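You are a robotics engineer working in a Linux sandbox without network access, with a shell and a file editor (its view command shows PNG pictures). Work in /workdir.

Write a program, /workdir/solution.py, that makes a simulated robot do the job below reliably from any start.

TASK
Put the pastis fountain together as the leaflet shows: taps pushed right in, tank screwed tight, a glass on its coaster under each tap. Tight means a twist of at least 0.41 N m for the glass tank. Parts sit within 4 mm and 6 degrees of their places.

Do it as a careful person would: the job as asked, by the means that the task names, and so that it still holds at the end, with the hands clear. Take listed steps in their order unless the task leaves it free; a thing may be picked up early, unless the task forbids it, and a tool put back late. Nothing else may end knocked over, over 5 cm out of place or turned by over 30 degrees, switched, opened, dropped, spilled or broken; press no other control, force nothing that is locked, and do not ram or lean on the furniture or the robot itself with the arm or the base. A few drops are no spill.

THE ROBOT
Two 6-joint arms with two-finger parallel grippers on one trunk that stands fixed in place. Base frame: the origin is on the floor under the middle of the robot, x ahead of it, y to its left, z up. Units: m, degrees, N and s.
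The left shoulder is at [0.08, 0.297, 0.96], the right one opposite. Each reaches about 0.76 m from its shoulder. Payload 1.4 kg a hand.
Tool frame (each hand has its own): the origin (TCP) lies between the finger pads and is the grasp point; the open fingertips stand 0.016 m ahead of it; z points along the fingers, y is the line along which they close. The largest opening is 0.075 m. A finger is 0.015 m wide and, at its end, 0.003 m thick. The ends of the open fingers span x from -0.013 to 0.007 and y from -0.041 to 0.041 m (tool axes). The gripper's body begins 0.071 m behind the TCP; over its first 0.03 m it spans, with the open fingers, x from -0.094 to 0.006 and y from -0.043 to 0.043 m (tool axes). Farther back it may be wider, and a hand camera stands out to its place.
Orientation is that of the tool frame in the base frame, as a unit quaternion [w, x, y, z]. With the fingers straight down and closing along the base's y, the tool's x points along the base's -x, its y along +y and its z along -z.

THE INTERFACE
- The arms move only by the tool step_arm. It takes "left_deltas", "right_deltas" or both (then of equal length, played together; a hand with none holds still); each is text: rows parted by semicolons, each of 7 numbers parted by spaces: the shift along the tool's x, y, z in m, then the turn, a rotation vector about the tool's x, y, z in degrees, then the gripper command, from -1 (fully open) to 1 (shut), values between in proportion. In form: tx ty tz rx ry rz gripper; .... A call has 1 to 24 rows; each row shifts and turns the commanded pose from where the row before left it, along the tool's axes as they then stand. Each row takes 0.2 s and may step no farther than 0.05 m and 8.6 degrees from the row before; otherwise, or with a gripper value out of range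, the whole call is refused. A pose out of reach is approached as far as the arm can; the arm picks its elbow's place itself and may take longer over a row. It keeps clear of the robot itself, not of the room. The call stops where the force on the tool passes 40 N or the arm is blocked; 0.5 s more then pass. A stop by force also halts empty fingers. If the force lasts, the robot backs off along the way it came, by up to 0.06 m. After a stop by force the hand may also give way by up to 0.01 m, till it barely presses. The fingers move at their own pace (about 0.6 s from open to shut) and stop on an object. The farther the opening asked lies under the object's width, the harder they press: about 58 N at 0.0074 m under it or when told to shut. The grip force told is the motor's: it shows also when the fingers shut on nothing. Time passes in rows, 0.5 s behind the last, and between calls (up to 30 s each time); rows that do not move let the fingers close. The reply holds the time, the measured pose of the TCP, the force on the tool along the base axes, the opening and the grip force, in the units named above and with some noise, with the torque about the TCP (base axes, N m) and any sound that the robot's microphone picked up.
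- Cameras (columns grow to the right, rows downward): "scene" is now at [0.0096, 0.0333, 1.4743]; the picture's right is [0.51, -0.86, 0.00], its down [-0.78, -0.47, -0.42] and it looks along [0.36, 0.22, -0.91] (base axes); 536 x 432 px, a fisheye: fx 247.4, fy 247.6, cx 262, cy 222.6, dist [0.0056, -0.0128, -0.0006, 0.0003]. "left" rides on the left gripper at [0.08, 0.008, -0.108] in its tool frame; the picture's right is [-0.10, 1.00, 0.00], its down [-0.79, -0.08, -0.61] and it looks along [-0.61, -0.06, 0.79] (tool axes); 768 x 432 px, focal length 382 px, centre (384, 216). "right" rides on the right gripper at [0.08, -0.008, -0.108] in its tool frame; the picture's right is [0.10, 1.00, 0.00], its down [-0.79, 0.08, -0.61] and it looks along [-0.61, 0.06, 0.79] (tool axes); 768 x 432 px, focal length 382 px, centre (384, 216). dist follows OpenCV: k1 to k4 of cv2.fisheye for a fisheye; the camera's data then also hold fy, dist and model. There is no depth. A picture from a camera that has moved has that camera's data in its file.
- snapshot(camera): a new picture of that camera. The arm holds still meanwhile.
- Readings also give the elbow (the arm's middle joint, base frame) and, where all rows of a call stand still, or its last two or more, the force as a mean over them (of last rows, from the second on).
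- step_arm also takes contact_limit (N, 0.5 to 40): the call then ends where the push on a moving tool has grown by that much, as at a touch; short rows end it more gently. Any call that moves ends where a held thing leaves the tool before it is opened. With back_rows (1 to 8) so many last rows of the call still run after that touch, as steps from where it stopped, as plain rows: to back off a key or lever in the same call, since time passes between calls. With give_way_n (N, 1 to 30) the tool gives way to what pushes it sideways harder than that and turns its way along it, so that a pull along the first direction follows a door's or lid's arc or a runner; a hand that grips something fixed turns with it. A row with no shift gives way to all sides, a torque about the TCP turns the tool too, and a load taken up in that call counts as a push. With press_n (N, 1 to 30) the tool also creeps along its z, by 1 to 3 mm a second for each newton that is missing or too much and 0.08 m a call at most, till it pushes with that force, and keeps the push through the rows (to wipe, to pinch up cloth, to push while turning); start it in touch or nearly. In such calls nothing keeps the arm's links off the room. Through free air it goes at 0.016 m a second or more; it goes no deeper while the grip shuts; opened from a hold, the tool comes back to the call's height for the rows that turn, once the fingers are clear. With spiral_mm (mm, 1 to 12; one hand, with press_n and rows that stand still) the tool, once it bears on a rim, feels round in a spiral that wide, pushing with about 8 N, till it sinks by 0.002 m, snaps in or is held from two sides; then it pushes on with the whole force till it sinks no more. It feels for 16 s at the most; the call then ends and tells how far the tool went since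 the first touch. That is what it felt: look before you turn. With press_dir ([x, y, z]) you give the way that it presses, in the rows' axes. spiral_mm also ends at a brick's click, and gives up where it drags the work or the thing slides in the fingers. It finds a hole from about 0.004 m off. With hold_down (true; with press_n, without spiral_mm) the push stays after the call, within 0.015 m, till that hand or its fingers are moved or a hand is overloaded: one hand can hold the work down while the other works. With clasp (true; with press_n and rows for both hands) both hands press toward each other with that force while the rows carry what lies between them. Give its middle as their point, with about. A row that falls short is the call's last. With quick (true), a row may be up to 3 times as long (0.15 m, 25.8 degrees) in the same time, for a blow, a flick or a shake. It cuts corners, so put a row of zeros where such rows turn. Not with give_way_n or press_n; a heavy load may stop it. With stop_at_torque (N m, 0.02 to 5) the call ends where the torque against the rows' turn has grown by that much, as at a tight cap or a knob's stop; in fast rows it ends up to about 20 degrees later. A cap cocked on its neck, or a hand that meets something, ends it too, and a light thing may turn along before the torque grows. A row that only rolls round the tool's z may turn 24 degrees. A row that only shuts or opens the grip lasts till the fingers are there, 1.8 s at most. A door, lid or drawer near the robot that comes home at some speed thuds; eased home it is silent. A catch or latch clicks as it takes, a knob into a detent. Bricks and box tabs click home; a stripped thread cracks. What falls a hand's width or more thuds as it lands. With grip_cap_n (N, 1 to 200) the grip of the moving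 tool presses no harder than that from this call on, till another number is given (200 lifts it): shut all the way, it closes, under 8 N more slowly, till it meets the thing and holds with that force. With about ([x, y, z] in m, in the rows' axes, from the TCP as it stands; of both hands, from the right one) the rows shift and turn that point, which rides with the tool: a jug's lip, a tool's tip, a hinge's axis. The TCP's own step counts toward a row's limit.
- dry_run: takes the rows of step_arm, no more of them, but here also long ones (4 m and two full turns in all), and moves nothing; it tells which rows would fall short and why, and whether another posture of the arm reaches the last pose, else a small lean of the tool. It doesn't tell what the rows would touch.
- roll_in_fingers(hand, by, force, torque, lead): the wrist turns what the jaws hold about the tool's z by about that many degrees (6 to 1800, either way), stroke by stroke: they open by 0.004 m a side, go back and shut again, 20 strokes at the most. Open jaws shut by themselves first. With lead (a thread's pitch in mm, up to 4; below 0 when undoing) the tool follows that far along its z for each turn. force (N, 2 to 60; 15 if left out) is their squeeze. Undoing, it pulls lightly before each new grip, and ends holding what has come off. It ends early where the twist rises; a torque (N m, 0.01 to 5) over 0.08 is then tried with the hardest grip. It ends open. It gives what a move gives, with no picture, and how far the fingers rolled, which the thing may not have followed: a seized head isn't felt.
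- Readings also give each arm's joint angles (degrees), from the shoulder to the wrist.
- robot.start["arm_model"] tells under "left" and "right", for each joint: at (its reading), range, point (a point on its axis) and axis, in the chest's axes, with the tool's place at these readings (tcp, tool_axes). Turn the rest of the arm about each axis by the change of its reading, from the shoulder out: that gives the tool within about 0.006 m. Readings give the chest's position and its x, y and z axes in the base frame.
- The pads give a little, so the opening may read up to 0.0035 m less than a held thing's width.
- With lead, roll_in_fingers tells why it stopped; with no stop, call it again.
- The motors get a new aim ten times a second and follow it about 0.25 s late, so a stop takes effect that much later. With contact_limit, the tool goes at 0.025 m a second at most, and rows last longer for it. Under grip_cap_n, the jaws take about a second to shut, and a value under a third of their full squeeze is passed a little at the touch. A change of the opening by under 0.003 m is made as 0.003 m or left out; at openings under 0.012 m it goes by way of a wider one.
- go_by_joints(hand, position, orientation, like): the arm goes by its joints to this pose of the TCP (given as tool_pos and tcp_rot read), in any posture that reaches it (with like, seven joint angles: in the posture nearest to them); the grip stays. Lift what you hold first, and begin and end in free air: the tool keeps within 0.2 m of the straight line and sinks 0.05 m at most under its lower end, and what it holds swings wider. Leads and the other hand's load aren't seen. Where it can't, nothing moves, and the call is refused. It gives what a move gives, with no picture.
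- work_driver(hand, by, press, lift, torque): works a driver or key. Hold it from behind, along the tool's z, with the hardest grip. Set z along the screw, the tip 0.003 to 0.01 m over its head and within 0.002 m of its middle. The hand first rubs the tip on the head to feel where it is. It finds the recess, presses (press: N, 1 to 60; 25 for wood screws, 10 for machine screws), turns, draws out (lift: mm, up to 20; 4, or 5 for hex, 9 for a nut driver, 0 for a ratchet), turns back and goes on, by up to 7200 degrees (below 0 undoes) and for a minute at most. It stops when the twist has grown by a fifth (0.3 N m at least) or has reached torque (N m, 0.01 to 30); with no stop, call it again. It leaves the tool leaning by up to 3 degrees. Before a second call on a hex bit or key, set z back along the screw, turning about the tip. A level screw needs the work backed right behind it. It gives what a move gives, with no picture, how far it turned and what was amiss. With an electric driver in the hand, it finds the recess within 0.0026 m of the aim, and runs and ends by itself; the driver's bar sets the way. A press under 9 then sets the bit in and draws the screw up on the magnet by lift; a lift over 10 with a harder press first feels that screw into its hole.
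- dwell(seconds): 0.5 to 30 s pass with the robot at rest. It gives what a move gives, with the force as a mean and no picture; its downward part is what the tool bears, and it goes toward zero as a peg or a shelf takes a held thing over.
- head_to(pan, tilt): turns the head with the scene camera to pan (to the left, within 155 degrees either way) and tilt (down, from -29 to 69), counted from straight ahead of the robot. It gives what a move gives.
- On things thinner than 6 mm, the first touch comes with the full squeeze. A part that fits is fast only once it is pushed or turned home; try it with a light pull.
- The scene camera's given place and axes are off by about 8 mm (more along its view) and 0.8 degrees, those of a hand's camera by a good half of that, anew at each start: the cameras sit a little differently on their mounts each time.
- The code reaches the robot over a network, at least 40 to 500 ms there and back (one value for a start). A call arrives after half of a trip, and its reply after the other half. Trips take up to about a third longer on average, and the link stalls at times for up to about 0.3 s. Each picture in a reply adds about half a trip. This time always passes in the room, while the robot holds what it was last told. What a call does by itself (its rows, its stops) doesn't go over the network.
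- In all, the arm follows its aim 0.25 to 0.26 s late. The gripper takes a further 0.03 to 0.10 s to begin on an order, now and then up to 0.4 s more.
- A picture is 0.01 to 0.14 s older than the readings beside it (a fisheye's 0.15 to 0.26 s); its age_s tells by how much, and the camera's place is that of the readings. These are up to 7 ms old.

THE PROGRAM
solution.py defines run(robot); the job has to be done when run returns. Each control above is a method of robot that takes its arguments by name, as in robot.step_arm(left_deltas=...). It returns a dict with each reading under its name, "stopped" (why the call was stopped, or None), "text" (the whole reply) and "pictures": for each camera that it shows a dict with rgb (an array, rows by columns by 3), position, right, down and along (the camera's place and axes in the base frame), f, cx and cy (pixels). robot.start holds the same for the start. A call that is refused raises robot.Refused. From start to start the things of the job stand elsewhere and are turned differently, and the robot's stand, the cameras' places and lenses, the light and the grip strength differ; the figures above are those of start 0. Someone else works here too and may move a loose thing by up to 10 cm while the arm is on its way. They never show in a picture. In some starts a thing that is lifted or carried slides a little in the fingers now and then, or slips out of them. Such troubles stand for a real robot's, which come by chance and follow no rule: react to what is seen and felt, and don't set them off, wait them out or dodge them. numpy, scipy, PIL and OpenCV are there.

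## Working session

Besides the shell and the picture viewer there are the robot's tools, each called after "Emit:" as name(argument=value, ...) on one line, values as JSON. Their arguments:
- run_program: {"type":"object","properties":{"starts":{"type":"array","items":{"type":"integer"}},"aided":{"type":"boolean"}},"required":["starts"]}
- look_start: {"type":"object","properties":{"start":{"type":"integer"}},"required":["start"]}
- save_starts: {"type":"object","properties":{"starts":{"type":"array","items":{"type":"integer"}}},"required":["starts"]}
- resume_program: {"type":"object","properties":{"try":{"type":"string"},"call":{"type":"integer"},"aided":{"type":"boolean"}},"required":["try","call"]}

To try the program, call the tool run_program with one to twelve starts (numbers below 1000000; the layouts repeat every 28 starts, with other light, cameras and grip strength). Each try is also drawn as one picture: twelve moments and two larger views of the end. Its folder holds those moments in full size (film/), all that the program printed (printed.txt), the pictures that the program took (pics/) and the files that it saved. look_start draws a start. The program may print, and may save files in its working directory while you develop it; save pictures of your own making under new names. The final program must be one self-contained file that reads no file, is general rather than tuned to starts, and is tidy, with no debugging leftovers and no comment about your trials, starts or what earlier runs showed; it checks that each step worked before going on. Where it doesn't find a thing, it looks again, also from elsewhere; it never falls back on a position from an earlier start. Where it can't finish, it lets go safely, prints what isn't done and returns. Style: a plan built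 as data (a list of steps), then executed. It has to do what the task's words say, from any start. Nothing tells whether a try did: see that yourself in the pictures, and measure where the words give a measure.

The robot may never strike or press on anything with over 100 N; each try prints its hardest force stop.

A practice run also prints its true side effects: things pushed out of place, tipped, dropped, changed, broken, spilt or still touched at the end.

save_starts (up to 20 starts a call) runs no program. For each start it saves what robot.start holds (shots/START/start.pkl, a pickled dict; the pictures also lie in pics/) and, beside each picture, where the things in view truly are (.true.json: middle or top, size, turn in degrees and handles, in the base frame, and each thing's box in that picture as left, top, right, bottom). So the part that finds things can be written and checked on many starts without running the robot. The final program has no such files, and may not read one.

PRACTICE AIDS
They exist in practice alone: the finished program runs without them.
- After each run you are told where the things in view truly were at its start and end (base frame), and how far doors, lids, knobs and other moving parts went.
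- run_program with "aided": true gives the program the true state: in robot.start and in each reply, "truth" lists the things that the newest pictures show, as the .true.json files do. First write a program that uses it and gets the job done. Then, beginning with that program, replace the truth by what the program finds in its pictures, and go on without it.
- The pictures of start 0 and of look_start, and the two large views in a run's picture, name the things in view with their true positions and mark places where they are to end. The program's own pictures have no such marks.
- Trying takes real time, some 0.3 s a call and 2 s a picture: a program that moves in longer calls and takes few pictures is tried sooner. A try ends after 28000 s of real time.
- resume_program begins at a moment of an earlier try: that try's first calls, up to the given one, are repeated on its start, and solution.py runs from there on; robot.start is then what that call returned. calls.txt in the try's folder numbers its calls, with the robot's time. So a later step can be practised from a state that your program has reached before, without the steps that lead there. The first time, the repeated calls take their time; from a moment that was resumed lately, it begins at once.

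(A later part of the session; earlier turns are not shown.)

```bash
cd /workdir; cat src/p9_job.py
```

```text
# ---------------------------------------------------------------- looking and handling

TIGHT = 0.7  # N m to screw the tank to, well over the 0.41 asked for
PITCH = 0.0025
DOUBT = np.array([0.003, 0.003, 0.0018, 0.7, 0.7, 2])  # of the place of a thing that stands: m and degrees


class Workman:
    """The skills that the steps are made of."""

    def __init__(self, robot):
        self.rig = Rig(robot)
        self.room = Room(self.rig.arms)
        self.lost = []  # things that have to be looked for

    # moving about

    def other(self, arm):
        return self.rig.arms[OTHER[arm.hand]]

    def move(self, arm, tool):
        ends = np.array([arm.joints, arm.chain.solve(tool)])
        self.rig.follow(arm, self.room.way(arm, ends, arm.width, arm.load and (arm.load.kind, arm.load.hold)))

    def park(self, arm):
        parked = mirrored(arm.hand, *PARKED)
        if arm.load:
            parked = pose(parked[:3, 3], spin([0, 0, yaw_of(parked) - yaw_of(arm.tool)]) @ arm.tool[:3, :3])
        if distance(arm.tool, parked) > 0.03:
            self.move(arm, parked)

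    # looking

    def survey(self, kinds, change):
        """Looks over the table with both hands from changed outlooks, calibrates the arms and finds the parts."""
        views = []
        for arm in self.rig.arms.values():
            self.rig.line(self.other(arm), mirrored(OTHER[arm.hand], *PARKED), 0.03)
            for outlook in SURVEY:
                self.rig.line(arm, mirrored(arm.hand, *np.add(outlook, change)), 0.03)
                views.append(self.rig.picture(arm))
        self.rig.line(arm, mirrored(arm.hand, *PARKED), 0.03)
        calibrate(views, {hand: fit_mount([view for view in views if view.arm.hand == hand]) for hand in HANDS})
        self.room.board, things = find_parts(kinds, views)
        self.room.things = things + [Thing(kind, self.room.board @ place) for kind, place in FITTINGS]

    def screens(self, *things):
        return [solid for other in self.room.things if other not in things and other.kind.mass
                and np.linalg.norm(other.middle - things[0].middle) < 0.2 for solid in other.solids]

    def refit(self, things, views, doubt=DOUBT, axes=np.eye(3), least=0.6):
        """Corrects the places of things that stand still, as one body.

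        doubt is given along and about some axes, and least is the share of its usual clarity that the fit must have.
        """
        first, level = things[0], np.eye(4)
        if tilt_of(inverse(self.room.board) @ first.place) < 4:
            lean = spin(np.degrees(np.cross(first.place[:3, 2], self.room.board[:3, 2])))
            level = pose(first.middle, lean) @ pose(-first.middle)
        else:
            doubt = np.maximum(doubt, [0, 0, 0, 3, 3, 0])
        fits = (refine([solid for thing in things for solid in thing.solids], level, views, doubt * widen, 16 * widen,
                       pose(first.middle, axes), self.screens(*things)) for widen in (1, 2.5))
        fit = next(fits)
        if fit.support < 0.7 * first.clarity and (wide := next(fits)).support > max(fit.support + 0.08, 0.7 * first.clarity):
            fit = wide
        if fit.support < least * first.clarity:
            raise Missing(first)
        for thing in things:
            thing.place = fit.place @ thing.place

    def refit_load(self, arm, view):
        """Corrects the pose of the thing in a hand, which may have slid; returns False if other things hide it."""
        thing = arm.load
        screens, points = self.screens(thing), thing.outline(view.eye)
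        if view.sees(points, screens).sum() < 0.8 * view.sees(points).sum():
            return False
        doubt = np.array([0.002, 0.0005, 0.002, 1.5, 4, 2] if view.arm is arm else [0.002, 0.002, 0.002, 2, 3, 2])
        close, wide = (refine(thing.shape, thing.place, [view], doubt * widen, 14 * widen, arm.tool @ thing.grip.pad, screens)
                       for widen in (1, 3))
        fit = wide if wide.support > close.support + 0.04 else close
        if fit.support < 0.45 * thing.clarity:
            raise Trouble(f"the {thing.kind.name} does not show in the hand")
        thing.place, thing.hold = fit.place, inverse(arm.tool) @ fit.place
        return True

    def posts(self, arm, things, way, beside):
        """Tool poses that show things from the side of a way, their costs and their lines of sight.

        They keep clear of some postures of the other arm.
        """
        middle, view, screens = things[0].middle, copy.copy(arm.view), self.screens(*things)
        tools = np.array([shift(*middle) @ turn_z(SIDE[arm.hand] * -heading) @ shift(-back, 0, 0.035) @ pointing(0, lean)
                          for heading in range(-30, 151, 15) for back in (0.08, 0.11, 0.14, 0.18) for lean in (15, 30, 45, 60)])
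        sights = middle - (tools @ arm.mount)[:, :3, 3]
        costs = strain(arm, tools, 0, self.room, beside=beside) + 20 * np.linalg.norm(sights, axis=1) + 4 * abs(unit(sights) @ way)
        for index in np.flatnonzero(np.isfinite(costs)):
            view.camera, view.width = tools[index] @ arm.mount, FULL_OPENING
            costs[index] += sum(6 * (1 - view.sees(thing.outline(view.eye), screens).mean()) for thing in things)
        return tools, costs, unit(sights)

    def watch(self, things, way, beside=()):
        """Pictures of things from the side of a way, by a free hand that stays where it took the last one.

        Given the postures that the other arm will work in, a first picture from elsewhere tells the distance.
        """
        choices = [(arm, *self.posts(arm, things, way, beside)) for arm in self.rig.arms.values() if arm.load is None]
        arm, tools, costs, sights = min(choices, key=lambda own: own[2].min())
        if not np.isfinite(costs.min()):
            raise Trouble(f"the {things[0].kind.name} cannot be seen from the side")
        chosen = [np.argmin(costs)]
        if len(beside):
            costs = self.posts(arm, things, way, beside[:1])[1] + np.where(sights @ sights[chosen[0]] < 0.6, 0, np.inf)
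            chosen = [np.argmin(costs)] * bool(np.isfinite(costs.min())) + chosen
        else:
            self.park(self.other(arm))
        return [self.picture_from(arm, tools[index]) for index in chosen]

    def picture_from(self, arm, tool):
        self.move(arm, tool)
        if arm.opening != FULL_OPENING:
            self.rig.fingers(arm, FULL_OPENING)
        return self.rig.picture(arm)

    def overlook(self, point, heading):
        """A picture of a point from well above it, by a free hand that points roughly along a heading; None if none can."""
        choices = np.array(list(itertools.product(range(-60, 61, 20), (-10, 5, 20, 35), (0.2, 0.26, 0.32))))
        tools = np.array([pose(point) @ pointing(heading + turn, lean) @ shift(0.44 * back + 0.03, 0, -back)
                          for turn, lean, back in choices])
        own = abs(choices[:, 0]) / 20 + 20 * choices[:, 2] + np.where(tools[:, 2, 3] < BOARD_HEIGHT + 0.175, np.inf, 0)
        arms = [arm for arm in self.rig.arms.values() if arm.load is None]
        costs = np.array([own + strain(arm, tools, 0, self.room) for arm in arms])
        if not np.isfinite(costs).any():
            return None
        arm, tool = arms[costs.min(1).argmin()], tools[costs.min(0).argmin()]
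        self.park(self.other(arm))
        return self.picture_from(arm, tool)

    def find(self, thing):
        """Looks for a thing that was missed: where it was, near there, then all over the board."""
        board, kind = self.room.board, thing.kind
        others = [own for own in self.room.things if own not in self.lost and own.hold is None]
        was = carry(inverse(board), thing.middle)
        last = was * [1, 1, 0]
        spots = grid((-0.25, 0.22), (-0.55, 0.55), 0.005)
        solids = [solid for own in others for solid in own.solids]
        free, open_above = (gap(solids, carry(board, np.insert(spots, 2, height + 0.005, axis=1))) > 0 for height in (0, FOOT_TOP))
        around = [last + [x, y, 0] for x, y in ((-0.07, 0.07), (0.07, 0.07), (0.07, -0.07), (-0.07, -0.07))]
        everywhere = np.insert(grid((-0.08, 0.09), (-0.42, 0.43), 0.14), 2, 0, axis=1)
        views = []
        for points, reach in (([was] * 3, 0.13), (around, 0.2), (everywhere, 1.0)):
            taken = [self.overlook(carry(board, point), heading) for point, heading in zip(points, itertools.cycle((-55, 0, 55)))]
            views += filter(None, taken)
            for place in (thing.place, thing.origin):
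                middle = carry(place, kind.middle)
                fit = refine(thing.shape, place, nearest_views(views, middle), [0.003] * 3 + [2] * 3, 10, pose(middle),
                             self.screens(thing))
                if fit.support > 0.7 * thing.clarity:
                    thing.place, thing.clarity = fit.place, 0.8 * thing.clarity
                    return
            near = np.linalg.norm(spots - last[:2], axis=1) < reach
            grounds = [(board, spots[near & free]), (board @ shift(z=FOOT_TOP), spots[near & ~free & open_above])]
            for found in pick_out([kind], loose_fits(kind, 1, grounds, views, others), others):
                thing.place, thing.on_stand = found.place, False
                return
        raise Trouble(f"the {kind.name} cannot be found")

    # handling

    def grasp(self, hold):
        arm, thing, grip = hold.arm, hold.thing, hold.grip
        self.park(self.other(arm))
        self.rig.fingers(arm, grip.opening)
        for turn in range(3):
            short = thing.place @ hold.tool @ shift(z=-STAND_OFF)
            if turn == 0 or distance(arm.tool, short) > 0.006:
                self.move(arm, short)
                self.refit([thing], [self.rig.picture(arm)])
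        goal = thing.place @ hold.tool
        self.rig.line(arm, goal, 0.015)
        self.rig.settle(arm, goal, goal[:3, 1], tolerance=0.0011)
        if distance(arm.tool, goal) < 0.003 + 0.05 * grip.width:
            self.rig.fingers(arm, 0, grip.force)
        if not -0.005 < arm.width - grip.width < 0.003:
            self.release(arm, grip)
            raise Missing(thing)
        off = inverse(arm.tool) @ goal
        arm.load, thing.grip, thing.on_stand, thing.origin = thing, grip, False, thing.place
        thing.hold = shift(off[0, 3], 0, off[2, 3]) @ inverse(hold.tool)

    def take(self, hold, way_out):
        self.grasp(hold)
        self.rig.line(hold.arm, displaced(hold.arm.tool, way_out), 0.012)
        self.refit_load(hold.arm, self.rig.picture(hold.arm))

    def release(self, arm, grip):
        if arm.load:
            arm.unload()
        self.rig.fingers(arm, grip.opening)
        self.rig.line(arm, arm.tool @ shift(z=-STAND_OFF), 0.015)

    def lower(self, arm, goal, way_out, force):
        """Moves the tool to a pose against a way out, or until its load is stopped, and presses there."""
        for _ in range(20):
            left = (arm.tool - goal)[:3, 3] @ way_out
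            self.rig.line(arm, displaced(goal, way_out * max(left - 0.013, -0.0012)), 0.005, push=0)
            if not 0.0005 < (arm.tool - goal)[:3, 3] @ way_out < left - 0.001:
                break
        self.shove(arm, way_out, force)

    def shove(self, arm, way_out, force):
        """Presses the thing in a hand against a way out until it yields no more, and eases off."""
        with contextlib.suppress(Stopped):
            for _ in range(4):
                before = arm.tool
                self.rig.press(arm, -force * way_out, arm.load.place[:3, 3])
                if distance(arm.tool, before) < 0.002:
                    break
        self.rig.press(arm)

    def turn_for(self, arm, step, seat):
        return best_turn(self.room, arm, (arm.load.kind, arm.load.hold), arm.load.grip.opening, step, seat)

    def set_down(self, arm, place):
        """Stands the thing in a hand on the board."""
        thing = arm.load
        thing.hold = thing.hold @ inverse(self.turn_for(arm, ON_BOARD, place))
        self.move(arm, shift(z=LIFT) @ place @ inverse(thing.hold))
        self.refit_load(arm, self.rig.picture(arm))
        self.lower(arm, place @ inverse(thing.hold), UP, 1.0)
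        self.release(arm, thing.grip)
        self.refit([thing], [self.rig.picture(arm)], 1.6 * DOUBT)

    def transfer(self, thing, place):
        """Moves a thing to a place on the board."""
        hold = best_hold(self.room, thing, ON_BOARD, place)
        self.take(hold, LIFT * UP)
        self.set_down(hold.arm, place)

    def stage(self, thing, step, seat):
        """Moves a thing to where it is easier to bring to a seat, if that helps; returns whether it can get there."""
        cost, place = stopover(self.room, thing, step, seat)
        if place is not None:
            self.transfer(thing, place)
        return np.isfinite(cost)

    def tip_over(self, thing):
        """Lets a thing that lies on one side fall on the other; it then has to be looked for."""
        place = tipping_place(self.room, thing)
        self.stage(thing, ON_BOARD, place)
        self.transfer(thing, place)

    def set_aside(self, arm):
        """Puts the thing in a hand on a free spot of the board nearby, unless it already rests on the board."""
        thing = arm.load
        if self.room.height_of(thing) < 0.003:
            return self.release(arm, thing.grip)
        places, costs = spare_places(self.room, thing, lying(thing) or standing(thing))
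        tools = places[:, None] @ thing.kind.turns @ inverse(thing.hold)
        costs += strain(arm, tools, LIFT * UP, self.room, thing.grip.opening).min(1)
        if not np.isfinite(costs.min()):
            raise Trouble(f"the {thing.kind.name} cannot be put down as it is held")
        return self.set_down(arm, places[np.argmin(costs)])

    def let_down(self, arm):
        """Lowers the thing in a hand onto whatever is under it, and lets go."""
        thing = arm.load
        with contextlib.suppress(Trouble):
            self.lower(arm, displaced(arm.tool, -self.room.height_of(thing) * UP), UP, 1.0)
        self.release(arm, thing.grip)

    def tighten(self, arm, step, seat):
        """Turns the part in a hand clockwise on its seat, stroke by stroke; returns whether it got tight."""
        first, grip = arm.tool, arm.load.grip
        axis = pose(carry(first, grip.pad[:3, 3]), seat[:3, :3])
        thread = max((inverse(seat) @ arm.load.place)[2, 3], 0)
        thing, turned, angle, twist = arm.unload(), 0, 0, 0

        def sunk():
            return min(turned * PITCH / 360, thread)

        def posture(angle):
            return arm.chain.solve(axis @ shift(z=-sunk()) @ turn_z(-angle) @ inverse(axis) @ first)

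        while twist < TIGHT and turned < 360 * (step.thread / PITCH + 2):
            if angle > step.sweep - 10:
                self.rig.press(arm)
                self.rig.fingers(arm, grip.width + 0.012)
                self.rig.follow(arm, [posture(angle * (1 - share)) for share in eased(14)])
< truncated lines 292-332 >
...watcher)
        shown = self.job.refit_load(self.arm, view)
        self.job.sight(self.step, [view], self.watcher is not self.arm)
        return shown

    def back_off(self):
        self.rig.line(self.arm, self.tool_at(self.step.depth + 0.016), 0.009)

    def look_from_above(self):
        """Lifts the part, as far as the arm reaches, over what hides it, and sees how it sits in the hand."""
        raised = displaced(np.tile(self.arm.tool, (4, 1, 1)), np.outer([0.045, 0.03, 0.015, 0], UP))
        self.rig.line(self.arm, raised[np.argmax(leeway(self.arm.chain.solve(raised)) > 0)])
        self.job.refit_load(self.arm, self.rig.picture(self.watcher))
        self.back_off()

    def approach(self):
        """Brings the part into the mouth in short moves, each of which makes up for how the ones before strayed.

        On the rim that draws it toward the middle. Returns the offset that the aims need, or None if it stays there.
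        """
        step, offset = self.step, np.zeros(3)
        for height in APPROACH:
            self.rig.line(self.arm, displaced(self.tool_at(max(step.depth + height, -0.001)), offset), 0.005, push=0)
            offset = np.clip(offset - (0.5 if height > -0.005 else 1.0) * self.stray(), -0.007, 0.007)
            self.look()
            entered = self.job.offset(step)[0] - step.thread < max(step.depth - 0.0035, 0.002)
            if entered or height < -0.005 and np.linalg.norm(self.stray()) < 0.0014:
                return offset
        return None

    def tries(self):
        """Offers the part until it is home; after some misses it is offered a little aside, each time another way."""
        step, arm = self.step, self.arm
        for attempt in range(8):
            if not self.look() and attempt % 3 == 0:
                self.look_from_above()
            self.probe = spin(137 * attempt * step.out) @ [0, 0.0018 * (attempt > 2), 0]
            offset = self.approach()
            if offset is not None:
                self.job.lower(arm, displaced(self.tool_at(0), offset), self.job.way_out(step), step.force)
                self.look()
                out, aside, _ = self.job.offset(step)
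                if out - step.thread < 0.002 + 0.2 * step.depth and aside < step.slack + 0.0004 * attempt:
                    return
            self.back_off()
        raise Trouble(f"the {step.kind.name} does not go into its seat")

    def run(self):
        """Leaves the hand holding the part in its seat. After trouble it holds it clear, or has let go where it sticks."""
        step, arm = self.step, self.arm
        self.job.move(arm, self.tool_at(step.depth + 0.02))
        try:
            self.tries()
        except Trouble:
            if arm.load and self.job.offset(step)[0] > step.depth / 2:
                self.back_off()
            if arm.load and self.job.offset(step)[0] < step.depth + 0.002:
                self.job.release(arm, arm.load.grip)
            raise


# ---------------------------------------------------------------- the job

SURVEY_CHANGES = [(0, 0, 0, 0, 0), (0.04, 0.02, -0.01, -10, 0), (0.01, -0.04, 0.02, 12, 4)]
TRIES = 6


class Job(Workman):
    """Carries out the steps of a plan."""

    def __init__(self, robot, plan):
        super().__init__(robot)
        self.plan, self.done = plan, []
        self.parts = {}  # the thing that was chosen for each step
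        self.setbacks = collections.Counter()

    # parts and their seats

    def seat(self, step):
        return self.parts[step.base].place @ step.seat

    def way_out(self, step):
        return self.seat(step)[:3, :3] @ step.out

    def offset(self, step):
        """How far a step's part is out of its seat, aside of it and turned from it."""
        error = inverse(self.seat(step)) @ self.parts[step].place
        away = carry(error, step.nose) - step.nose
        turned = min(angle_between(error, turn) for turn in step.kind.turns) if step.kind.period else tilt_of(error)
        return away @ step.out, np.linalg.norm(square_to(away, step.out)), turned

    def at_seat(self, step):
        out, aside, _ = self.offset(step)
        return -0.006 < out < step.hover and aside < 0.012

    def lodged(self, step):
        """Whether a step's part sits in its seat so deep that it must not be pulled, only driven farther."""
        return (step in self.parts and self.parts[step].hold is None and self.at_seat(step)
                and self.offset(step)[0] < max(step.depth / 2, step.thread - 0.001))

    def sight(self, step, views, same_distance=False):
        """Corrects the place of all that is assembled from what pictures show around a step's seat."""
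        marks, before = [self.parts[own] for own in step.marks], self.seat(step)
        doubt = DOUBT * [0.05 if same_distance else 1, 1, 1, 1, 1, 1]
        bearing = np.degrees(np.arctan2(*(marks[0].middle - views[-1].eye)[1::-1]))
        self.refit(marks, views, doubt, spin(bearing * UP), 0.48)
        for own in {*self.done, step}:
            if self.parts[own] not in marks and self.parts[own].hold is None:
                self.parts[own].place = displaced(self.parts[own].place, (self.seat(step) - before)[:3, 3])

    def check(self, step, view):
        """Raises unless a picture shows a step's part in its seat."""
        thing, doubt = self.parts[step], np.array([0.002, 0.002, 0.0012, 2, 2, 2])
        if step.action is not Job.fit and self.lodged(step):
            thing.place = self.seat(step) @ pose(step.out * self.offset(step)[0] / 2)
            doubt[:3] = 0.0004 + 0.003 * step.out
        if step.thread:
            self.refit([self.parts[step.base], thing], [view], least=0.48)
        self.sight(step, [view], bool(step.thread))
        self.refit([thing], [view], doubt, self.seat(step)[:3, :3], 0.48)
        out, aside, turned = self.offset(step)
        lenience = 0.0004 * self.setbacks[step]
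        if out > step.proud + lenience or aside > step.slack + 0.0015 + lenience / 2 or turned > 5.5:
            raise Trouble(f"the {step.kind.name} is not in its seat")
        if thing.kind.period:
            thing.place = min(thing.place @ thing.kind.turns, key=lambda own: angle_between(own, self.seat(step)))

    def verify(self, step, arm):
        """Checks a step from where the hand that did it stands; if that shows too little or a fault, from the side."""
        things, way_out = [self.parts[step.base], self.parts[step]], self.way_out(step)
        square = abs(unit(self.seat(step)[:3, 3] - (arm.tool @ arm.mount)[:3, 3]) @ way_out) < 0.3
        if square or step.action is Job.fit:
            with contextlib.suppress(Trouble):
                return self.check(step, self.rig.picture(arm))
        return self.check(step, self.watch(things, way_out)[0])

    # getting hold of a step's part

    def choose(self, step):
        if step not in self.parts or not self.at_seat(step):
            self.parts.pop(step, None)
            steps = [own for own in self.plan if own.kind is step.kind and own not in self.parts]
            things = [thing for thing in self.room.all_of(step.kind) if thing not in self.parts.values()]
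            self.parts[step] = best_part(self.room, things, steps, self.parts[self.plan[0]].place)
        return self.parts[step]

    def free_hands(self):
        for arm in self.rig.arms.values():
            if arm.load:
                self.set_aside(arm)

    def fetch(self, step):
        """Gets a step's part into a hand; returns that arm and the turn in which to seat the part."""
        for arm in self.rig.arms.values():
            if arm.load and arm.load is self.parts.get(step):
                with contextlib.suppress(Trouble):
                    self.park(self.other(arm))
                    return arm, self.turn_for(arm, step, self.seat(step))
        self.free_hands()
        thing = self.choose(step)
        if not self.at_seat(step) and not self.stage(thing, step, self.seat(step)) and thing.kind is TAP:
            self.tip_over(thing)
        hold = best_hold(self.room, thing, step, self.seat(step))
        self.take(hold, self.way_out(step) * step.hover if self.at_seat(step) else LIFT * UP)
        return hold.arm, self.turn_for(hold.arm, step, self.seat(step))

    def grasp_in_place(self, step):
        self.free_hands()
        hold = hold_in_place(self.room, self.parts[step], step)
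        self.grasp(hold)
        return hold.arm

    # the actions of the plan

    def stand(self, step):
        """Stands the foot where the hands can do the later steps."""
        self.free_hands()
        self.parts = {step: self.room.all_of(FOOT)[0]}
        for thing, place in arrangement(self.room, self.plan[1:]):
            self.transfer(thing, place)

    def fit(self, step):
        """Takes a part and puts it on its seat."""
        arm, turn = self.fetch(step)
        Insertion(self, arm, step, turn, arm).run()
        self.release(arm, arm.load.grip)
        self.verify(step, arm)

    def plug(self, step):
        """Takes a tap and pushes it right in."""
        if self.lodged(step):
            arm = self.grasp_in_place(step)
            self.shove(arm, self.way_out(step), step.force)
        else:
            arm, turn = self.fetch(step)
            Insertion(self, arm, step, turn, arm).run()
        self.release(arm, arm.load.grip)
        self.verify(step, arm)

    def screw(self, step):
        """Takes the tank, sets it on the thread while the other hand's camera watches, and turns it tight."""
        if self.lodged(step):
            arm = self.grasp_in_place(step)
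        else:
            arm, turn = self.fetch(step)
            seated = self.seat(step) @ turn
            sweep = np.array([seated @ turn_z(-share * step.sweep) @ inverse(arm.load.hold) for share in (0, 0.5, 1)])
            views = self.watch([self.parts[step.base], Thing(step.kind, seated)], UP, [arm.joints, *arm.chain.solve(sweep)])
            self.sight(step, views)
            Insertion(self, arm, step, turn, self.other(arm)).run()
        grip = arm.load.grip
        tight = self.tighten(arm, step, self.seat(step))
        self.release(arm, grip)
        self.verify(step, arm)
        if not tight:
            raise Trouble(f"the {step.kind.name} does not get tight")

    # running the plan

    def look_over(self):
        """Surveys the table, and again from other outlooks while something is not found."""
        for change in SURVEY_CHANGES[:-1]:
            with contextlib.suppress(Trouble):
                return self.survey([step.kind for step in self.plan], change)
        return self.survey([step.kind for step in self.plan], SURVEY_CHANGES[-1])

    def riders(self, thing):
        """The steps that have put parts on a thing, or on those parts."""
        found = []
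        for step in self.done:
            if step.base and self.parts[step.base] in [thing, *(self.parts[own] for own in found)]:
                found.append(step)
        return found

    def recover(self):
        """Gets empty hands clear, finds what is lost and takes back the steps that no longer hold."""
        for arm in self.rig.arms.values():
            if arm.load is None and arm.opening == 0:
                self.rig.fingers(arm, min(arm.width + 0.02, FULL_OPENING))
                with contextlib.suppress(Trouble):
                    self.rig.line(arm, arm.tool @ shift(z=-STAND_OFF))
        while self.lost:
            thing, before = self.lost[0], self.lost[0].place
            riders = self.riders(thing)
            self.lost += [self.parts[step] for step in riders if self.parts[step] not in self.lost]
            self.find(thing)
            if thing.kind.period:
                thing.place = min(thing.place @ thing.kind.turns, key=lambda own: angle_between(own, before))
            self.lost.remove(thing)
            for step in riders:
                self.parts[step].place = self.seat(step)
                if distance(thing.place, before) < 0.008:
                    self.lost.remove(self.parts[step])
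            self.done = [step for step in self.done if not step.base or self.at_seat(step)]
            if thing.kind is FOOT and len(self.done) == 1:
                self.done = []

    def perform(self, step):
        self.recover()
        if step is self.next_step():
            step.action(self, step)
            self.done.append(step)

    def next_step(self):
        return next((step for step in self.plan if step not in self.done), None)

    def work(self):
        self.look_over()
        while step := self.next_step():
            try:
                self.perform(step)
            except (Trouble, ValueError) as trouble:
                self.setbacks[step] += 1
                if self.setbacks[step] == TRIES:
                    raise Trouble(trouble) from trouble
                if isinstance(trouble, Missing) and trouble.thing not in self.lost:
                    self.lost.append(trouble.thing)

    def leave(self):
        """Puts down whatever is held and draws the hands back."""
        for arm in self.rig.arms.values():
            for put_down in (self.set_aside, self.set_aside, self.let_down, self.let_down):
                with contextlib.suppress(Trouble, ValueError):
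                    if arm.load:
                        put_down(arm)
                    self.park(arm)

    def run(self):
        try:
            self.work()
        except Trouble as trouble:
            print(f"Stopped because {trouble}.")
            print("Not done:", ", ".join(step.name for step in self.plan if step not in self.done))
        else:
            print("The fountain is assembled.")
        if self.room.board is not None:
            self.leave()


def leaflet():
    """The steps of the leaflet, in its order."""
    foot = Step("foot", Job.stand, FOOT)
    coasters = [Step(f"{name} coaster", Job.fit, COASTER, foot, shift(x, 0, FOOT_TOP), depth=0.001, slack=0.002)
                for name, x in (("first", 0.072), ("second", -0.072))]
    glasses = [Step(f"{name} glass", Job.fit, GLASS, coaster, shift(z=0.004), depth=0.01, slack=0.0018, landmark=foot)
               for name, coaster in zip(("first", "second"), coasters)]
    block = Step("tap block", Job.fit, BLOCK, foot, shift(z=0.122), depth=0.017, force=3)
    taps = [Step(f"{name} tap", Job.plug, TAP, block, turn_z(yaw) @ shift(0.028, 0, 0.012), depth=0.017, force=8,
                 out=(1, 0, 0), proud=0.0016) for name, yaw in (("first", 0), ("second", 180))]
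    seal = Step("seal", Job.fit, SEAL, block, shift(z=0.027), depth=0.013)
    tank = Step("tank", Job.screw, TANK, block, shift(z=0.0314), depth=0.003, slack=0.002, thread=0.0075, sweep=75)
    sieve = Step("sieve", Job.fit, SIEVE, tank, shift(z=0.071), depth=0.029)
    lid = Step("lid", Job.fit, LID, sieve, shift(z=0.0365), depth=0.0065, landmark=tank)
    return [foot, *coasters, *glasses, block, *taps, seal, tank, sieve, lid]


def run(robot):
    Job(robot, leaflet()).run()
```

```bash
cd /workdir; sed -n 288,336p src/p9_job.py; python3 dev/lg.py 032_start210 410 500 | cut -c1-300 | head -150
```

```text
            if angle > step.sweep - 10:
                self.rig.press(arm)
                self.rig.fingers(arm, grip.width + 0.012)
                self.rig.follow(arm, [posture(angle * (1 - share)) for share in eased(14)])
                self.rig.fingers(arm, 0, grip.force)
                angle = 0
            snug = twist > 0.25
            if snug:
                self.rig.fingers(arm, 0)
            way = [posture(angle + more) for more in ((2,) if snug else (4, 8, 12) if turned > 600 else (6, 12, 18))]
            before = arm.joints
            self.rig.follow(arm, way, arm.lead_for(way[-1], -step.force * UP, -twist * snug * UP, axis[:3, 3]))
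            twist = -arm.twist(way[-1] - before, axis)
            gained = -spin_of(arm.tool @ inverse(first))[2] - angle
            angle, turned = angle + gained, turned + gained
            thing.place = seat @ shift(z=thread - sunk())
        self.rig.press(arm)
        thing.place = seat @ shift(z=thread * (twist < TIGHT))
        return twist >= TIGHT


# ---------------------------------------------------------------- putting a part into its seat

APPROACH = (0.0105, 0.007, 0.0035, -0.0005, -0.006, -0.0065, -0.007, -0.0075)  # heights over the seat's mouth


class Insertion:
    """Puts the thing in a hand into a step's seat, in a given turn, as the camera of a watching hand guides it."""

    def __init__(self, job, arm, step, turn, watcher):
        self.job, self.rig, self.arm, self.step, self.turn, self.watcher = job, job.rig, arm, step, turn, watcher
        self.thing = arm.load
        self.probe = np.zeros(3)  # how far aside of the seat's middle the part is offered

    def tool_at(self, out):
        step = self.step
        return self.job.seat(step) @ pose(step.out * (step.thread + out) + self.probe) @ self.turn @ inverse(self.thing.hold)

    def stray(self):
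        """How far the part's leading end is aside of its line."""
        nose = carry(self.thing.hold, self.step.nose)
        return square_to(carry(self.arm.tool, nose) - carry(self.tool_at(0), nose), self.job.way_out(self.step))

    def look(self):
        view = self.rig.picture(self.watcher)
        shown = self.job.refit_load(self.arm, view)
        self.job.sight(self.step, [view], self.watcher is not self.arm)
        return shown


410 check left | out 0.9 aside 1.8 turn 2.3 true [-1.3 0.8 -1.4] tilt 2/0 | block 0.67 n206 [-2.9 -1.0 -1.7] [0 -0.2 0.2] | tap 0.53 n181 [0 0.3 -0.9] [0.9 -2.3 -0.2] | out 0.3 aside 0.4 turn 2.3 true [-1.3 0.8 -1.4] tilt 2/0
411 STEP seal clock 736 real 1935 | take seal left grip 0 lean 20 [0.433 0.427 0.755] tilt 1
415 seal 0.72 n203 [0.3 1.7 1.3] [0.2 -0.2 -0.0]
417 seal 0.69 n208 [0.4 -1.4 0.3] [0.2 -0.1 -0.0]
419 seal 0.70 n206 [0.1 -0.6 -0.1] [0.3 -0.2 -0.0]
425 settle 5 [1.9 -2.7 -0.3] [-0.8 1.2 0.5]
426 shut w 36.7 3N
428 held seal 0.72 n142 [0.3 0.2 1.1] [0.4 -1.4 0.1]
430 held seal 0.70 n142 [0.3 -0.1 -0.2] [0 -0.2 -0.0] | block 0.67 n292 [1.1 0.0 0.6] [0.1 0.0 0.2]
431 stray [2.1 3.5 -0.0]
432 held seal 0.71 n142 [0.1 0 -0.1] [-0.1 -0.1 0.0] | block 0.66 n273 [1.2 1.8 -0.3] [0.1 -0.1 0.4] | out 31.7 aside 1.9 turn 1.5 true [0.0 2.0 31.5] tilt 1/0
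433 stray [-0.9 0 0.0]
434 held seal 0.72 n142 [-0.2 0.1 0.2] [0.1 0.1 -0.0] | block 0.60 n249 [-0.9 -1.7 0.1] [0.1 0 -0.4] | out 26.3 aside 1.9 turn 1.1 true [-1.0 2.0 26.5] tilt 1/0
435 stray [-0.4 0.7 0.0]
436 held seal 0.72 n142 [-0.2 0.1 0.1] [0.0 0.3 0.0] | block 0.65 n236 [-0.3 -0.4 -0.0] [0.2 0.1 -0.0] | out 21.6 aside 1.3 turn 0.8 true [-1.0 2.0 21.5] tilt 1/0
437 stray [-1.9 0.6 0.0]
438 held seal 0.72 n142 [0.1 0 -0.1] [0 -0.2 -0.0] | block 0.65 n211 [-0.2 0.3 0.5] [0.1 -0.2 -0.1] | out 13.0 aside 1.6 turn 0.8 true [-2.0 1.0 13.5] tilt 1/0
439 stray [2.2 0.6 -0.0]
440 held seal 0.72 n142 [-0.1 0.0 0.1] [0 0.1 0.0] | block 0.63 n223 [1.3 1.9 -0.5] [0.1 0.1 0.3] | out 12.1 aside 1.4 turn 1.1 true [0.0 -1.0 12.5] tilt 1/0
441 stray [-1.4 -0.8 0.0]
442 held seal 0.74 n124 [0 0.0 0.0] [-0.7 -2.2 -0.1] | block 0.71 n211 [-0.9 -0.4 0.3] [0.0 -0.5 -0.2] | out 5.7 aside 0.5 turn 2.2 true [-1.0 0 6.5] tilt 3/0 | approach 6 [-0.3 -2.2 -0.0]
446 held seal 0.76 n113 [0.3 0 -0.2] [0.0 -0.2 -0.0] | block 0.67 n208 [0.8 1.1 1.0] [0.4 -0.4 -0.0] | out 4.6 aside 0.8 turn 1.4 true [-1.0 1.0 5.5] tilt 1/0
448 held seal 0.71 n142 [0.0 -0.1 -0.1] [1.1 3.2 0.1] | block 0.68 n271 [0.1 -0.2 -1.3] [0.1 0.0 0.3]
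449 stray [-0.4 2.4 0.0]
450 held seal 0.70 n142 [-0.1 0.1 0.1] [0.1 -0.2 -0.0] | block 0.64 n249 [-0.3 -1.4 0.7] [0.0 0.2 -0.2] | out 26.1 aside 3.8 turn 1.1 true [-1.0 4.0 25.5] tilt 1/0
451 stray [1.0 0.7 -0.0]
452 held seal 0.69 n142 [0.1 0 -0.1] [-0.1 0 0.0] | block 0.61 n262 [-0.8 -0.9 -0.5] [0.1 -0.2 -0.1] | out 27.0 aside 2.6 turn 0.6 true [1.0 2.0 27.5] tilt 1/0
453 stray [-1.4 1.2 0.0]
454 held seal 0.70 n142 [-0.1 0.1 0.1] [0.1 0.1 -0.0] | block 0.64 n218 [0.0 0.1 0.2] [0.1 0.0 -0.1] | out 15.3 aside 2.0 turn 0.6 true [-2.0 2.0 15.5] tilt 1/0
455 stray [1.3 0.2 -0.0]
456 held seal 0.71 n142 [-0.1 0.0 0.1] [0 0.2 0.0] | block 0.62 n229 [0.1 0.6 -0.3] [0.2 0.1 0.0] | out 16.6 aside 1.1 turn 0.6 true [1.0 0 16.5] tilt 1/0
457 stray [0.0 -1.2 -0.0]
458 held seal 0.70 n131 [-0.1 0 -0.0] [0 0.1 0.0] | block 0.64 n208 [-0.1 -0.5 0.5] [0.1 -0.3 0.0] | out 8.3 aside 0.8 turn 0.4 true [-1.0 0 8.5] tilt 1/0 | approach 5 [-0.3 -1.0 0.0]
463 block 0.70 n192 [1.1 1.9 0.6] [0.2 -0.2 0.1] | out 0 aside 0.4 turn 0.8 true [-1.0 1.0 0.5] tilt 1/0
466 check left | block 0.69 n191 [-0.8 -1.4 -0.1] [0.2 0 -0.1] | seal 0.74 n131 [-0.1 0.1 0.1] [0.6 -0.3 -0.0] | out 0.1 aside 0.6 turn 0.5 true [-1.0 1.0 -0.5] tilt 0/0
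467 STEP tank clock 805 real 2073 | take tank left grip 0 lean 30 [0.537 0.376 0.792] tilt 1
470 tank 0.58 n508 [0.8 1.8 2.1] [0.4 -0.2 -0.1]
472 tank 0.61 n495 [0.2 0.1 0.4] [0.4 -0.2 -0.1]
477 settle 4 [0.8 -1.6 1.0] [-0.8 0.5 0.3]
478 shut w 56.3 28N
480 held tank 0.56 n513 [-0.8 -0.1 -0.8] [0.4 -0.4 -0.1]
485 block 0.67 n277 [2.1 2.9 -0.9] [0.0 -0.4 -1.2]
487 held tank 0.45 n325 [1.3 -1.4 -1.2] [1.7 -0.5 0.1] | block 0.71 n173 [-0.1 0.0 0.0] [0.3 -0.4 0.2]
488 stray [-0.2 4.7 0.0]
489 held tank 0.41 n408 [-1.0 -1.4 -2.0] [-0.5 0.6 -0.0] | block 0.72 n174 [-0.1 0.0 -0.0] [0.3 -0.3 0.1] | out 18.1 aside 3.3 turn 0.1 true [-1.8 5.2 18.6] tilt 1/0
490 stray [-3.4 0.7 0.0]
491 held tank 0.42 n405 [0.9 1.6 1.5] [-0.1 -0.3 0.0] | block 0.75 n172 [0.1 0 -0.0] [0.1 -0.3 -0.0] | out 18.2 aside 2.9 turn 0.3 true [-1.8 5.2 18.6] tilt 1/0
492 stray [3.0 0.2 -0.0]
493 held tank 0.42 n381 [0.3 0.2 0.2] [0 0.1 0.0] | block 0.70 n172 [0.0 0 -0.1] [0.2 -0.3 0.0] | out 19.9 aside 3.1 turn 0.8 true [3.2 3.2 19.6] tilt 1/0
494 stray [2.3 0.8 -0.0]
495 held tank 0.45 n442 [0.2 0.5 -0.5] [-0.5 0.5 0.0] | block 0.69 n155 [0 0.0 -0.0] [0.3 -0.3 -0.0] | out 8.6 aside 1.8 turn 0.0 true [2.2 4.2 8.6] tilt 0/0 | approach 4 [-0.9 -3.2 0.0]
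499 held tank 0.45 n453 [-0.2 -1.3 0.7] [-0.7 0.6 -0.0] | block 0.72 n151 [0 0 0.3] [-0.4 -1.1 0.2] | out 8.0 aside 3.0 turn 0.3 true [-0.8 1.2 8.6] tilt 1/1
```

```bash
cd /workdir; cat dev/lg.py; cat dev/live.py
```

```text
"""Compact log: lg.py RUN [from to]"""
import sys,re,glob
def show(path,a,b):
    L=open(path).read().split('\n');n=0;out=[];chk=0;last=''
    for l in L:
        m=re.match(r'(\d+) +(.*)',l)
        if not m:
            if l and not l.startswith('CHECK') and a is None and ('File' in l or not l.startswith(' ')) and 'live.py' not in l: out.append('\n'+l.replace('/workdir/src/','')[:150])
            continue
        k,t=int(m[1]),m[2]
        if a is None:
            if re.match('STEP',t): out.append(' | %d %s:'%(k,t[5:t.index(' clock')].replace('first ','1').replace('second ','2').replace('tap block','block')))
            elif t.startswith('take'): w=t.split();out.append(' %s%s%s/%s'%(w[1][:2],w[2][0].upper(),w[6],w[4])+(' tilt'+w[-1] if int(w[-1])>4 else ''))
            elif t.startswith('twist'): out.append(' twist %s ..%s'%(t.split()[1],' '.join(t.split()[-6:])))
            elif t.startswith('approach'): w=t.split();out.append(' a%s%s'%(w[1],'X' if w[2]=='RIM' else ''))
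            elif t.startswith('foot at'): out.append(t[7:])
            elif t.startswith('surveyed'): out.append('%d survey max err %s'%(k,max(int(x.split()[-1]) for x in t.split('|')) if '[' not in t else '?'))
            elif re.match(r'TROUBLE|!!|\?\?|find \w+ \[|found|NOTE',t): out.append('\n   %d %s\n'%(k,t[:150]))
            elif t.startswith('check'): chk=1
            elif t.startswith('offset') and chk:
                w=t.split();last=' =%.1f/%.1f'%(float(w[2]),float(w[4]))+(' (%s)'%' '.join('%.0f'%float(x.strip('[]')) for x in w[8:11]).replace('-0','0') if len(w)>8 else '')
                if out[-1].startswith(' ='): out.pop()
                out.append(last)
            if re.match('STEP|TROUBLE',t): chk=0
        elif a<=k<=b:
            t=re.sub(r' sd \[.*','',t).replace('-0.0 ','0 ').replace('refit ','').replace('offset ','')
            if t!=last: out.append(('\n%d '%k if k!=n else ' | ')+t)
            n=k;last=t
    print(''.join(out).replace('\n\n','\n'))
a,b=(int(sys.argv[2]),int(sys.argv[3])) if len(sys.argv)>3 else (None,None)
for p in sorted(glob.glob(f'/workdir/runs/{sys.argv[1]}{"" if "_" in sys.argv[1] else "_*"}/log.txt')):
    if '_' not in sys.argv[1]: print('==',p.split('/')[3][4:],end=' ')
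    show(p,a,b)
"""Runs src on the robot with logging, overlays and checkpoints."""
from x1 import *
import cv2,contextlib
_src=open('/workdir/dev/env.py').read();exec(_src[_src.index('def truth'):])
S=types.SimpleNamespace(r=None,log=None,job=None,t0=time.time(),true={},busy=False)
def log(*a): print(S.r.n if S.r else '',*a,file=S.log,flush=True)
def fmt(x,n=1): return '['+' '.join('%.*f'%(n,v) for v in x)+']'
def wrapm(cls,name):
    def deco(f):
        old=getattr(cls,name);setattr(cls,name,lambda s,*a,**k:f(old,s,*a,**k))
    return deco
_refine=sol.refine
def refine_(solids,guess,views,spread,reach=8,pivot=None,screens=(),*a,**k):
    f=_refine(solids,guess,views,spread,reach,pivot,screens,*a,**k);S.fit=f
    if S.busy and not(S.busy[:4]!='find' and reach>20 and f.support<=S.last+.04):
        S.last=f.support
        p=(guess if pivot is None else pivot)[:3,3];D=f.place@inverse(guess)
        log('  ',S.busy,'%.2f n%d'%(f.support,f.points),fmt((carry(D,p)-p)*1000),fmt(spin_of(D)),'sd',fmt(np.sqrt(np.diag(f.covariance))*[1e3,1e3,1e3,1,1,1]))
        try: os.makedirs('fit',exist_ok=True);cv2.imwrite('fit/%03d_%s.jpg'%(S.r.n,S.busy.replace(' ','_')),draw(views[-1],solids,f.place,size=330,screens=screens))
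        except Exception as e: log('draw',e)
    return f
sol.refine=refine_
@wrapm(Job,'refit')
def _(old,s,t,*a,**k):
    S.busy='refit '+t[-1].kind.name
    try: return old(s,t,*a,**k)
    finally: S.busy=False
@wrapm(Job,'refit_load')
def _(old,s,arm,*a,**k):
    S.busy='held '+arm.load.kind.name
    try: return old(s,arm,*a,**k)
    finally: S.busy=False
@wrapm(Job,'offset')
def _(old,s,step):
    o=old(s,step)
    if o[1]<.03 and step is s.next_step(): log('   offset out %.1f aside %.1f turn %.1f'%(o[0]*1000,o[1]*1000,o[2]),true_offset(s,step))
    return o
def true_of(t):
    T=[x for x in S.r.truth or [] if NAMES.get(x['name']) is t.kind]
    if T:
        x=min(T,key=lambda x:np.linalg.norm(x['centre']-t.middle))
        if np.linalg.norm(x['centre']-t.middle)<.03: return x
def true_offset(s,step):
    a,b=true_of(s.parts[step]),true_of(s.parts[step.base])
    if not(a and b): return ''
    P=s.parts[step.base].place;P=turn_z(b['yaw']+180*round((yaw_of(P)-b['yaw'])/180))
    want=carry(P@step.seat,step.kind.middle)-carry(P,step.base.kind.middle)
    return 'true '+fmt((np.array(a['centre'])-b['centre']-want)*1000)+' tilt %s/%s'%(a['tilt'],b['tilt'])
@wrapm(Rig,'call')
def _(old,s,name,**k):
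    r=old(s,name,**k)
    if r.get('stopped') or r.get('sound'): log('  !!',r.get('stopped'),r.get('sound'))
    if name=='snapshot':
        for x in r.get('truth') or []:
            if x['name'] in NAMES:
                L=S.true.setdefault(x['name'],[]);c=np.array(x['centre'])
                if not any(np.linalg.norm(c-o)<.008 for o in L):
                    L.append(c)
                    if S.job.room.board is not None and not any(t.kind is NAMES[x['name']] and np.linalg.norm(t.middle-c)<.012 for t in S.job.room.things) and x['name']!='yellow parts board': log('  ?? truth',x['name'],x['centre'],x['yaw'],x['tilt'])
    return r
@wrapm(Rig,'fingers')
def _(old,s,arm,opening,*a):
    old(s,arm,opening,*a)
    if opening==0 and not getattr(S,'quiet',0): log('   shut w %.1f %.0fN'%(arm.width*1000,s.reply[arm.hand+'_finger_force']))
@wrapm(Rig,'settle')
def _(old,s,arm,goal,free,point=(0,0,0),**k):
    n=S.r.n;old(s,arm,goal,free,point,**k);log('   settle %d'%(S.r.n-n),fmt((carry(arm.tool,point)-carry(goal,point))*1000),fmt(spin_of(arm.tool@inverse(goal))))
@wrapm(Arm,'twist')
def _(old,s,*a):
    t=old(s,*a);S.tw.append(-t);return t
@wrapm(Job,'tighten')
def _(old,s,*a):
    S.tw=[];S.quiet=1
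    try: return old(s,*a)
    finally: S.quiet=0;log('   twist',len(S.tw),' '.join('%.0f'%(100*t) for t in S.tw))
@wrapm(Job,'take')
def _(old,s,h,w):
    log('  take',h.thing.kind.name,h.arm.hand,'grip',(GRIPS[h.thing.kind]+SIDE_GRIPS[TAP]).index(h.grip),'lean %.0f'%np.degrees(np.arctan2(-h.tool[2,0],-h.tool[2,2])),fmt(h.thing.middle,3),'tilt %.0f'%tilt_of(h.thing.place));return old(s,h,w)
@wrapm(Insertion,'stray')
def _(old,s):
    v=old(s)
    if S.r.log[-1][0]!='snapshot': log('   stray',fmt(v*1000))
    return v
@wrapm(Insertion,'approach')
def _(old,s):
    n=S.r.n;o=old(s);log('  approach',(S.r.n-n)//2,'RIM' if o is None else fmt(o*1000));return o
@wrapm(Job,'check')
def _(old,s,step,v):
    log('  check',v.arm.hand);return old(s,step,v)
@wrapm(Job,'survey')
def _(old,s,*a):
    if S.resumed: S.resumed=False;return
    try: old(s,*a)
    except Trouble as e: log('TROUBLE in survey',e);S.troubles.append(str(e));raise
    log('surveyed',' | '.join('%s %s'%(t.kind.name,'%.0f'%(1000*min(np.linalg.norm(c-t.middle) for n,L in S.true.items() if NAMES[n] is t.kind for c in L)) if S.true else fmt(t.middle,3)) for t in s.room.things if t.kind.mass));ck(s,'survey')
_cal=sol.calibrate
def calibrate_(views,*a):
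    try: return _cal(views,*a)
    finally:
        if os.environ.get('KEEP',S.keep): dump((views,S.true,None),'survey.pkl')
sol.calibrate=calibrate_;S.keep=False
def ck(s,name):
    with contextlib.redirect_stdout(S.log): checkpoint(S.r,(s.rig,s.room,{k.name:v for k,v in s.parts.items()},[k.name for k in s.done],S.true),name)
@wrapm(Job,'perform')
def _(old,s,step):
    log('STEP',step.name,'clock %.0f real %.0f'%(S.r.last.get('clock',0),time.time()-S.t0))
    try: old(s,step)
    except (Trouble,ValueError) as e: log('TROUBLE',repr(e),'>'.join([f.name for f in traceback.extract_tb(e.__traceback__) if f.name!='_' and f.name!='<lambda>'][1:]));S.troubles.append('%s: %s'%(step.name,e));raise
    if step not in s.done: return
    if step.kind is FOOT: p=s.parts[step].place;log('  foot at',fmt(p[:2,3],3),'%.0f'%yaw_of(p))
    ck(s,step.name)
    if step.name==S.until: raise SystemExit
@wrapm(Job,'find')
def _(old,s,t):
    log('  find',t.kind.name,fmt(t.middle,3));S.busy='find '+t.kind.name
    try: old(s,t)
    except Trouble as e: log('TROUBLE in find',repr(e));raise
    finally: S.busy=False
    log('  found',fmt(t.middle,3),'tilt %.0f'%tilt_of(t.place),(true_of(t) or {}).get('centre'))
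def go(robot,until=None,keep=False,hook=None):
    S.r=r=Logged(robot);S.log=open('log.txt','w');S.troubles=[];S.until=until;S.keep=keep
    st=restore(r)
    if st: r.start=pickle.load(open('/workdir/shots/0/start.pkl','rb'))
    S.job=job=Job(r,leaflet())
    S.resumed=bool(st)
    if st:
        job.rig,job.room,parts,done,S.true=st;job.parts={k:parts[k.name] for k in job.plan if k.name in parts};job.done=[k for k in job.plan if k.name in done]
    try:
        if hook: hook(job)
        else: job.run()
    except SystemExit: pass
    except Exception: traceback.print_exc(file=S.log);print(traceback.format_exc()[-300:])
    finally: print('done:',[k.name for k in job.done][-1:],S.troubles,'calls',r.n,'real %.0f cpu %.0f mem %.0f'%(time.time()-S.t0,time.process_time(),__import__('resource').getrusage(0).ru_maxrss/1e3));r.save();S.log.flush()
```

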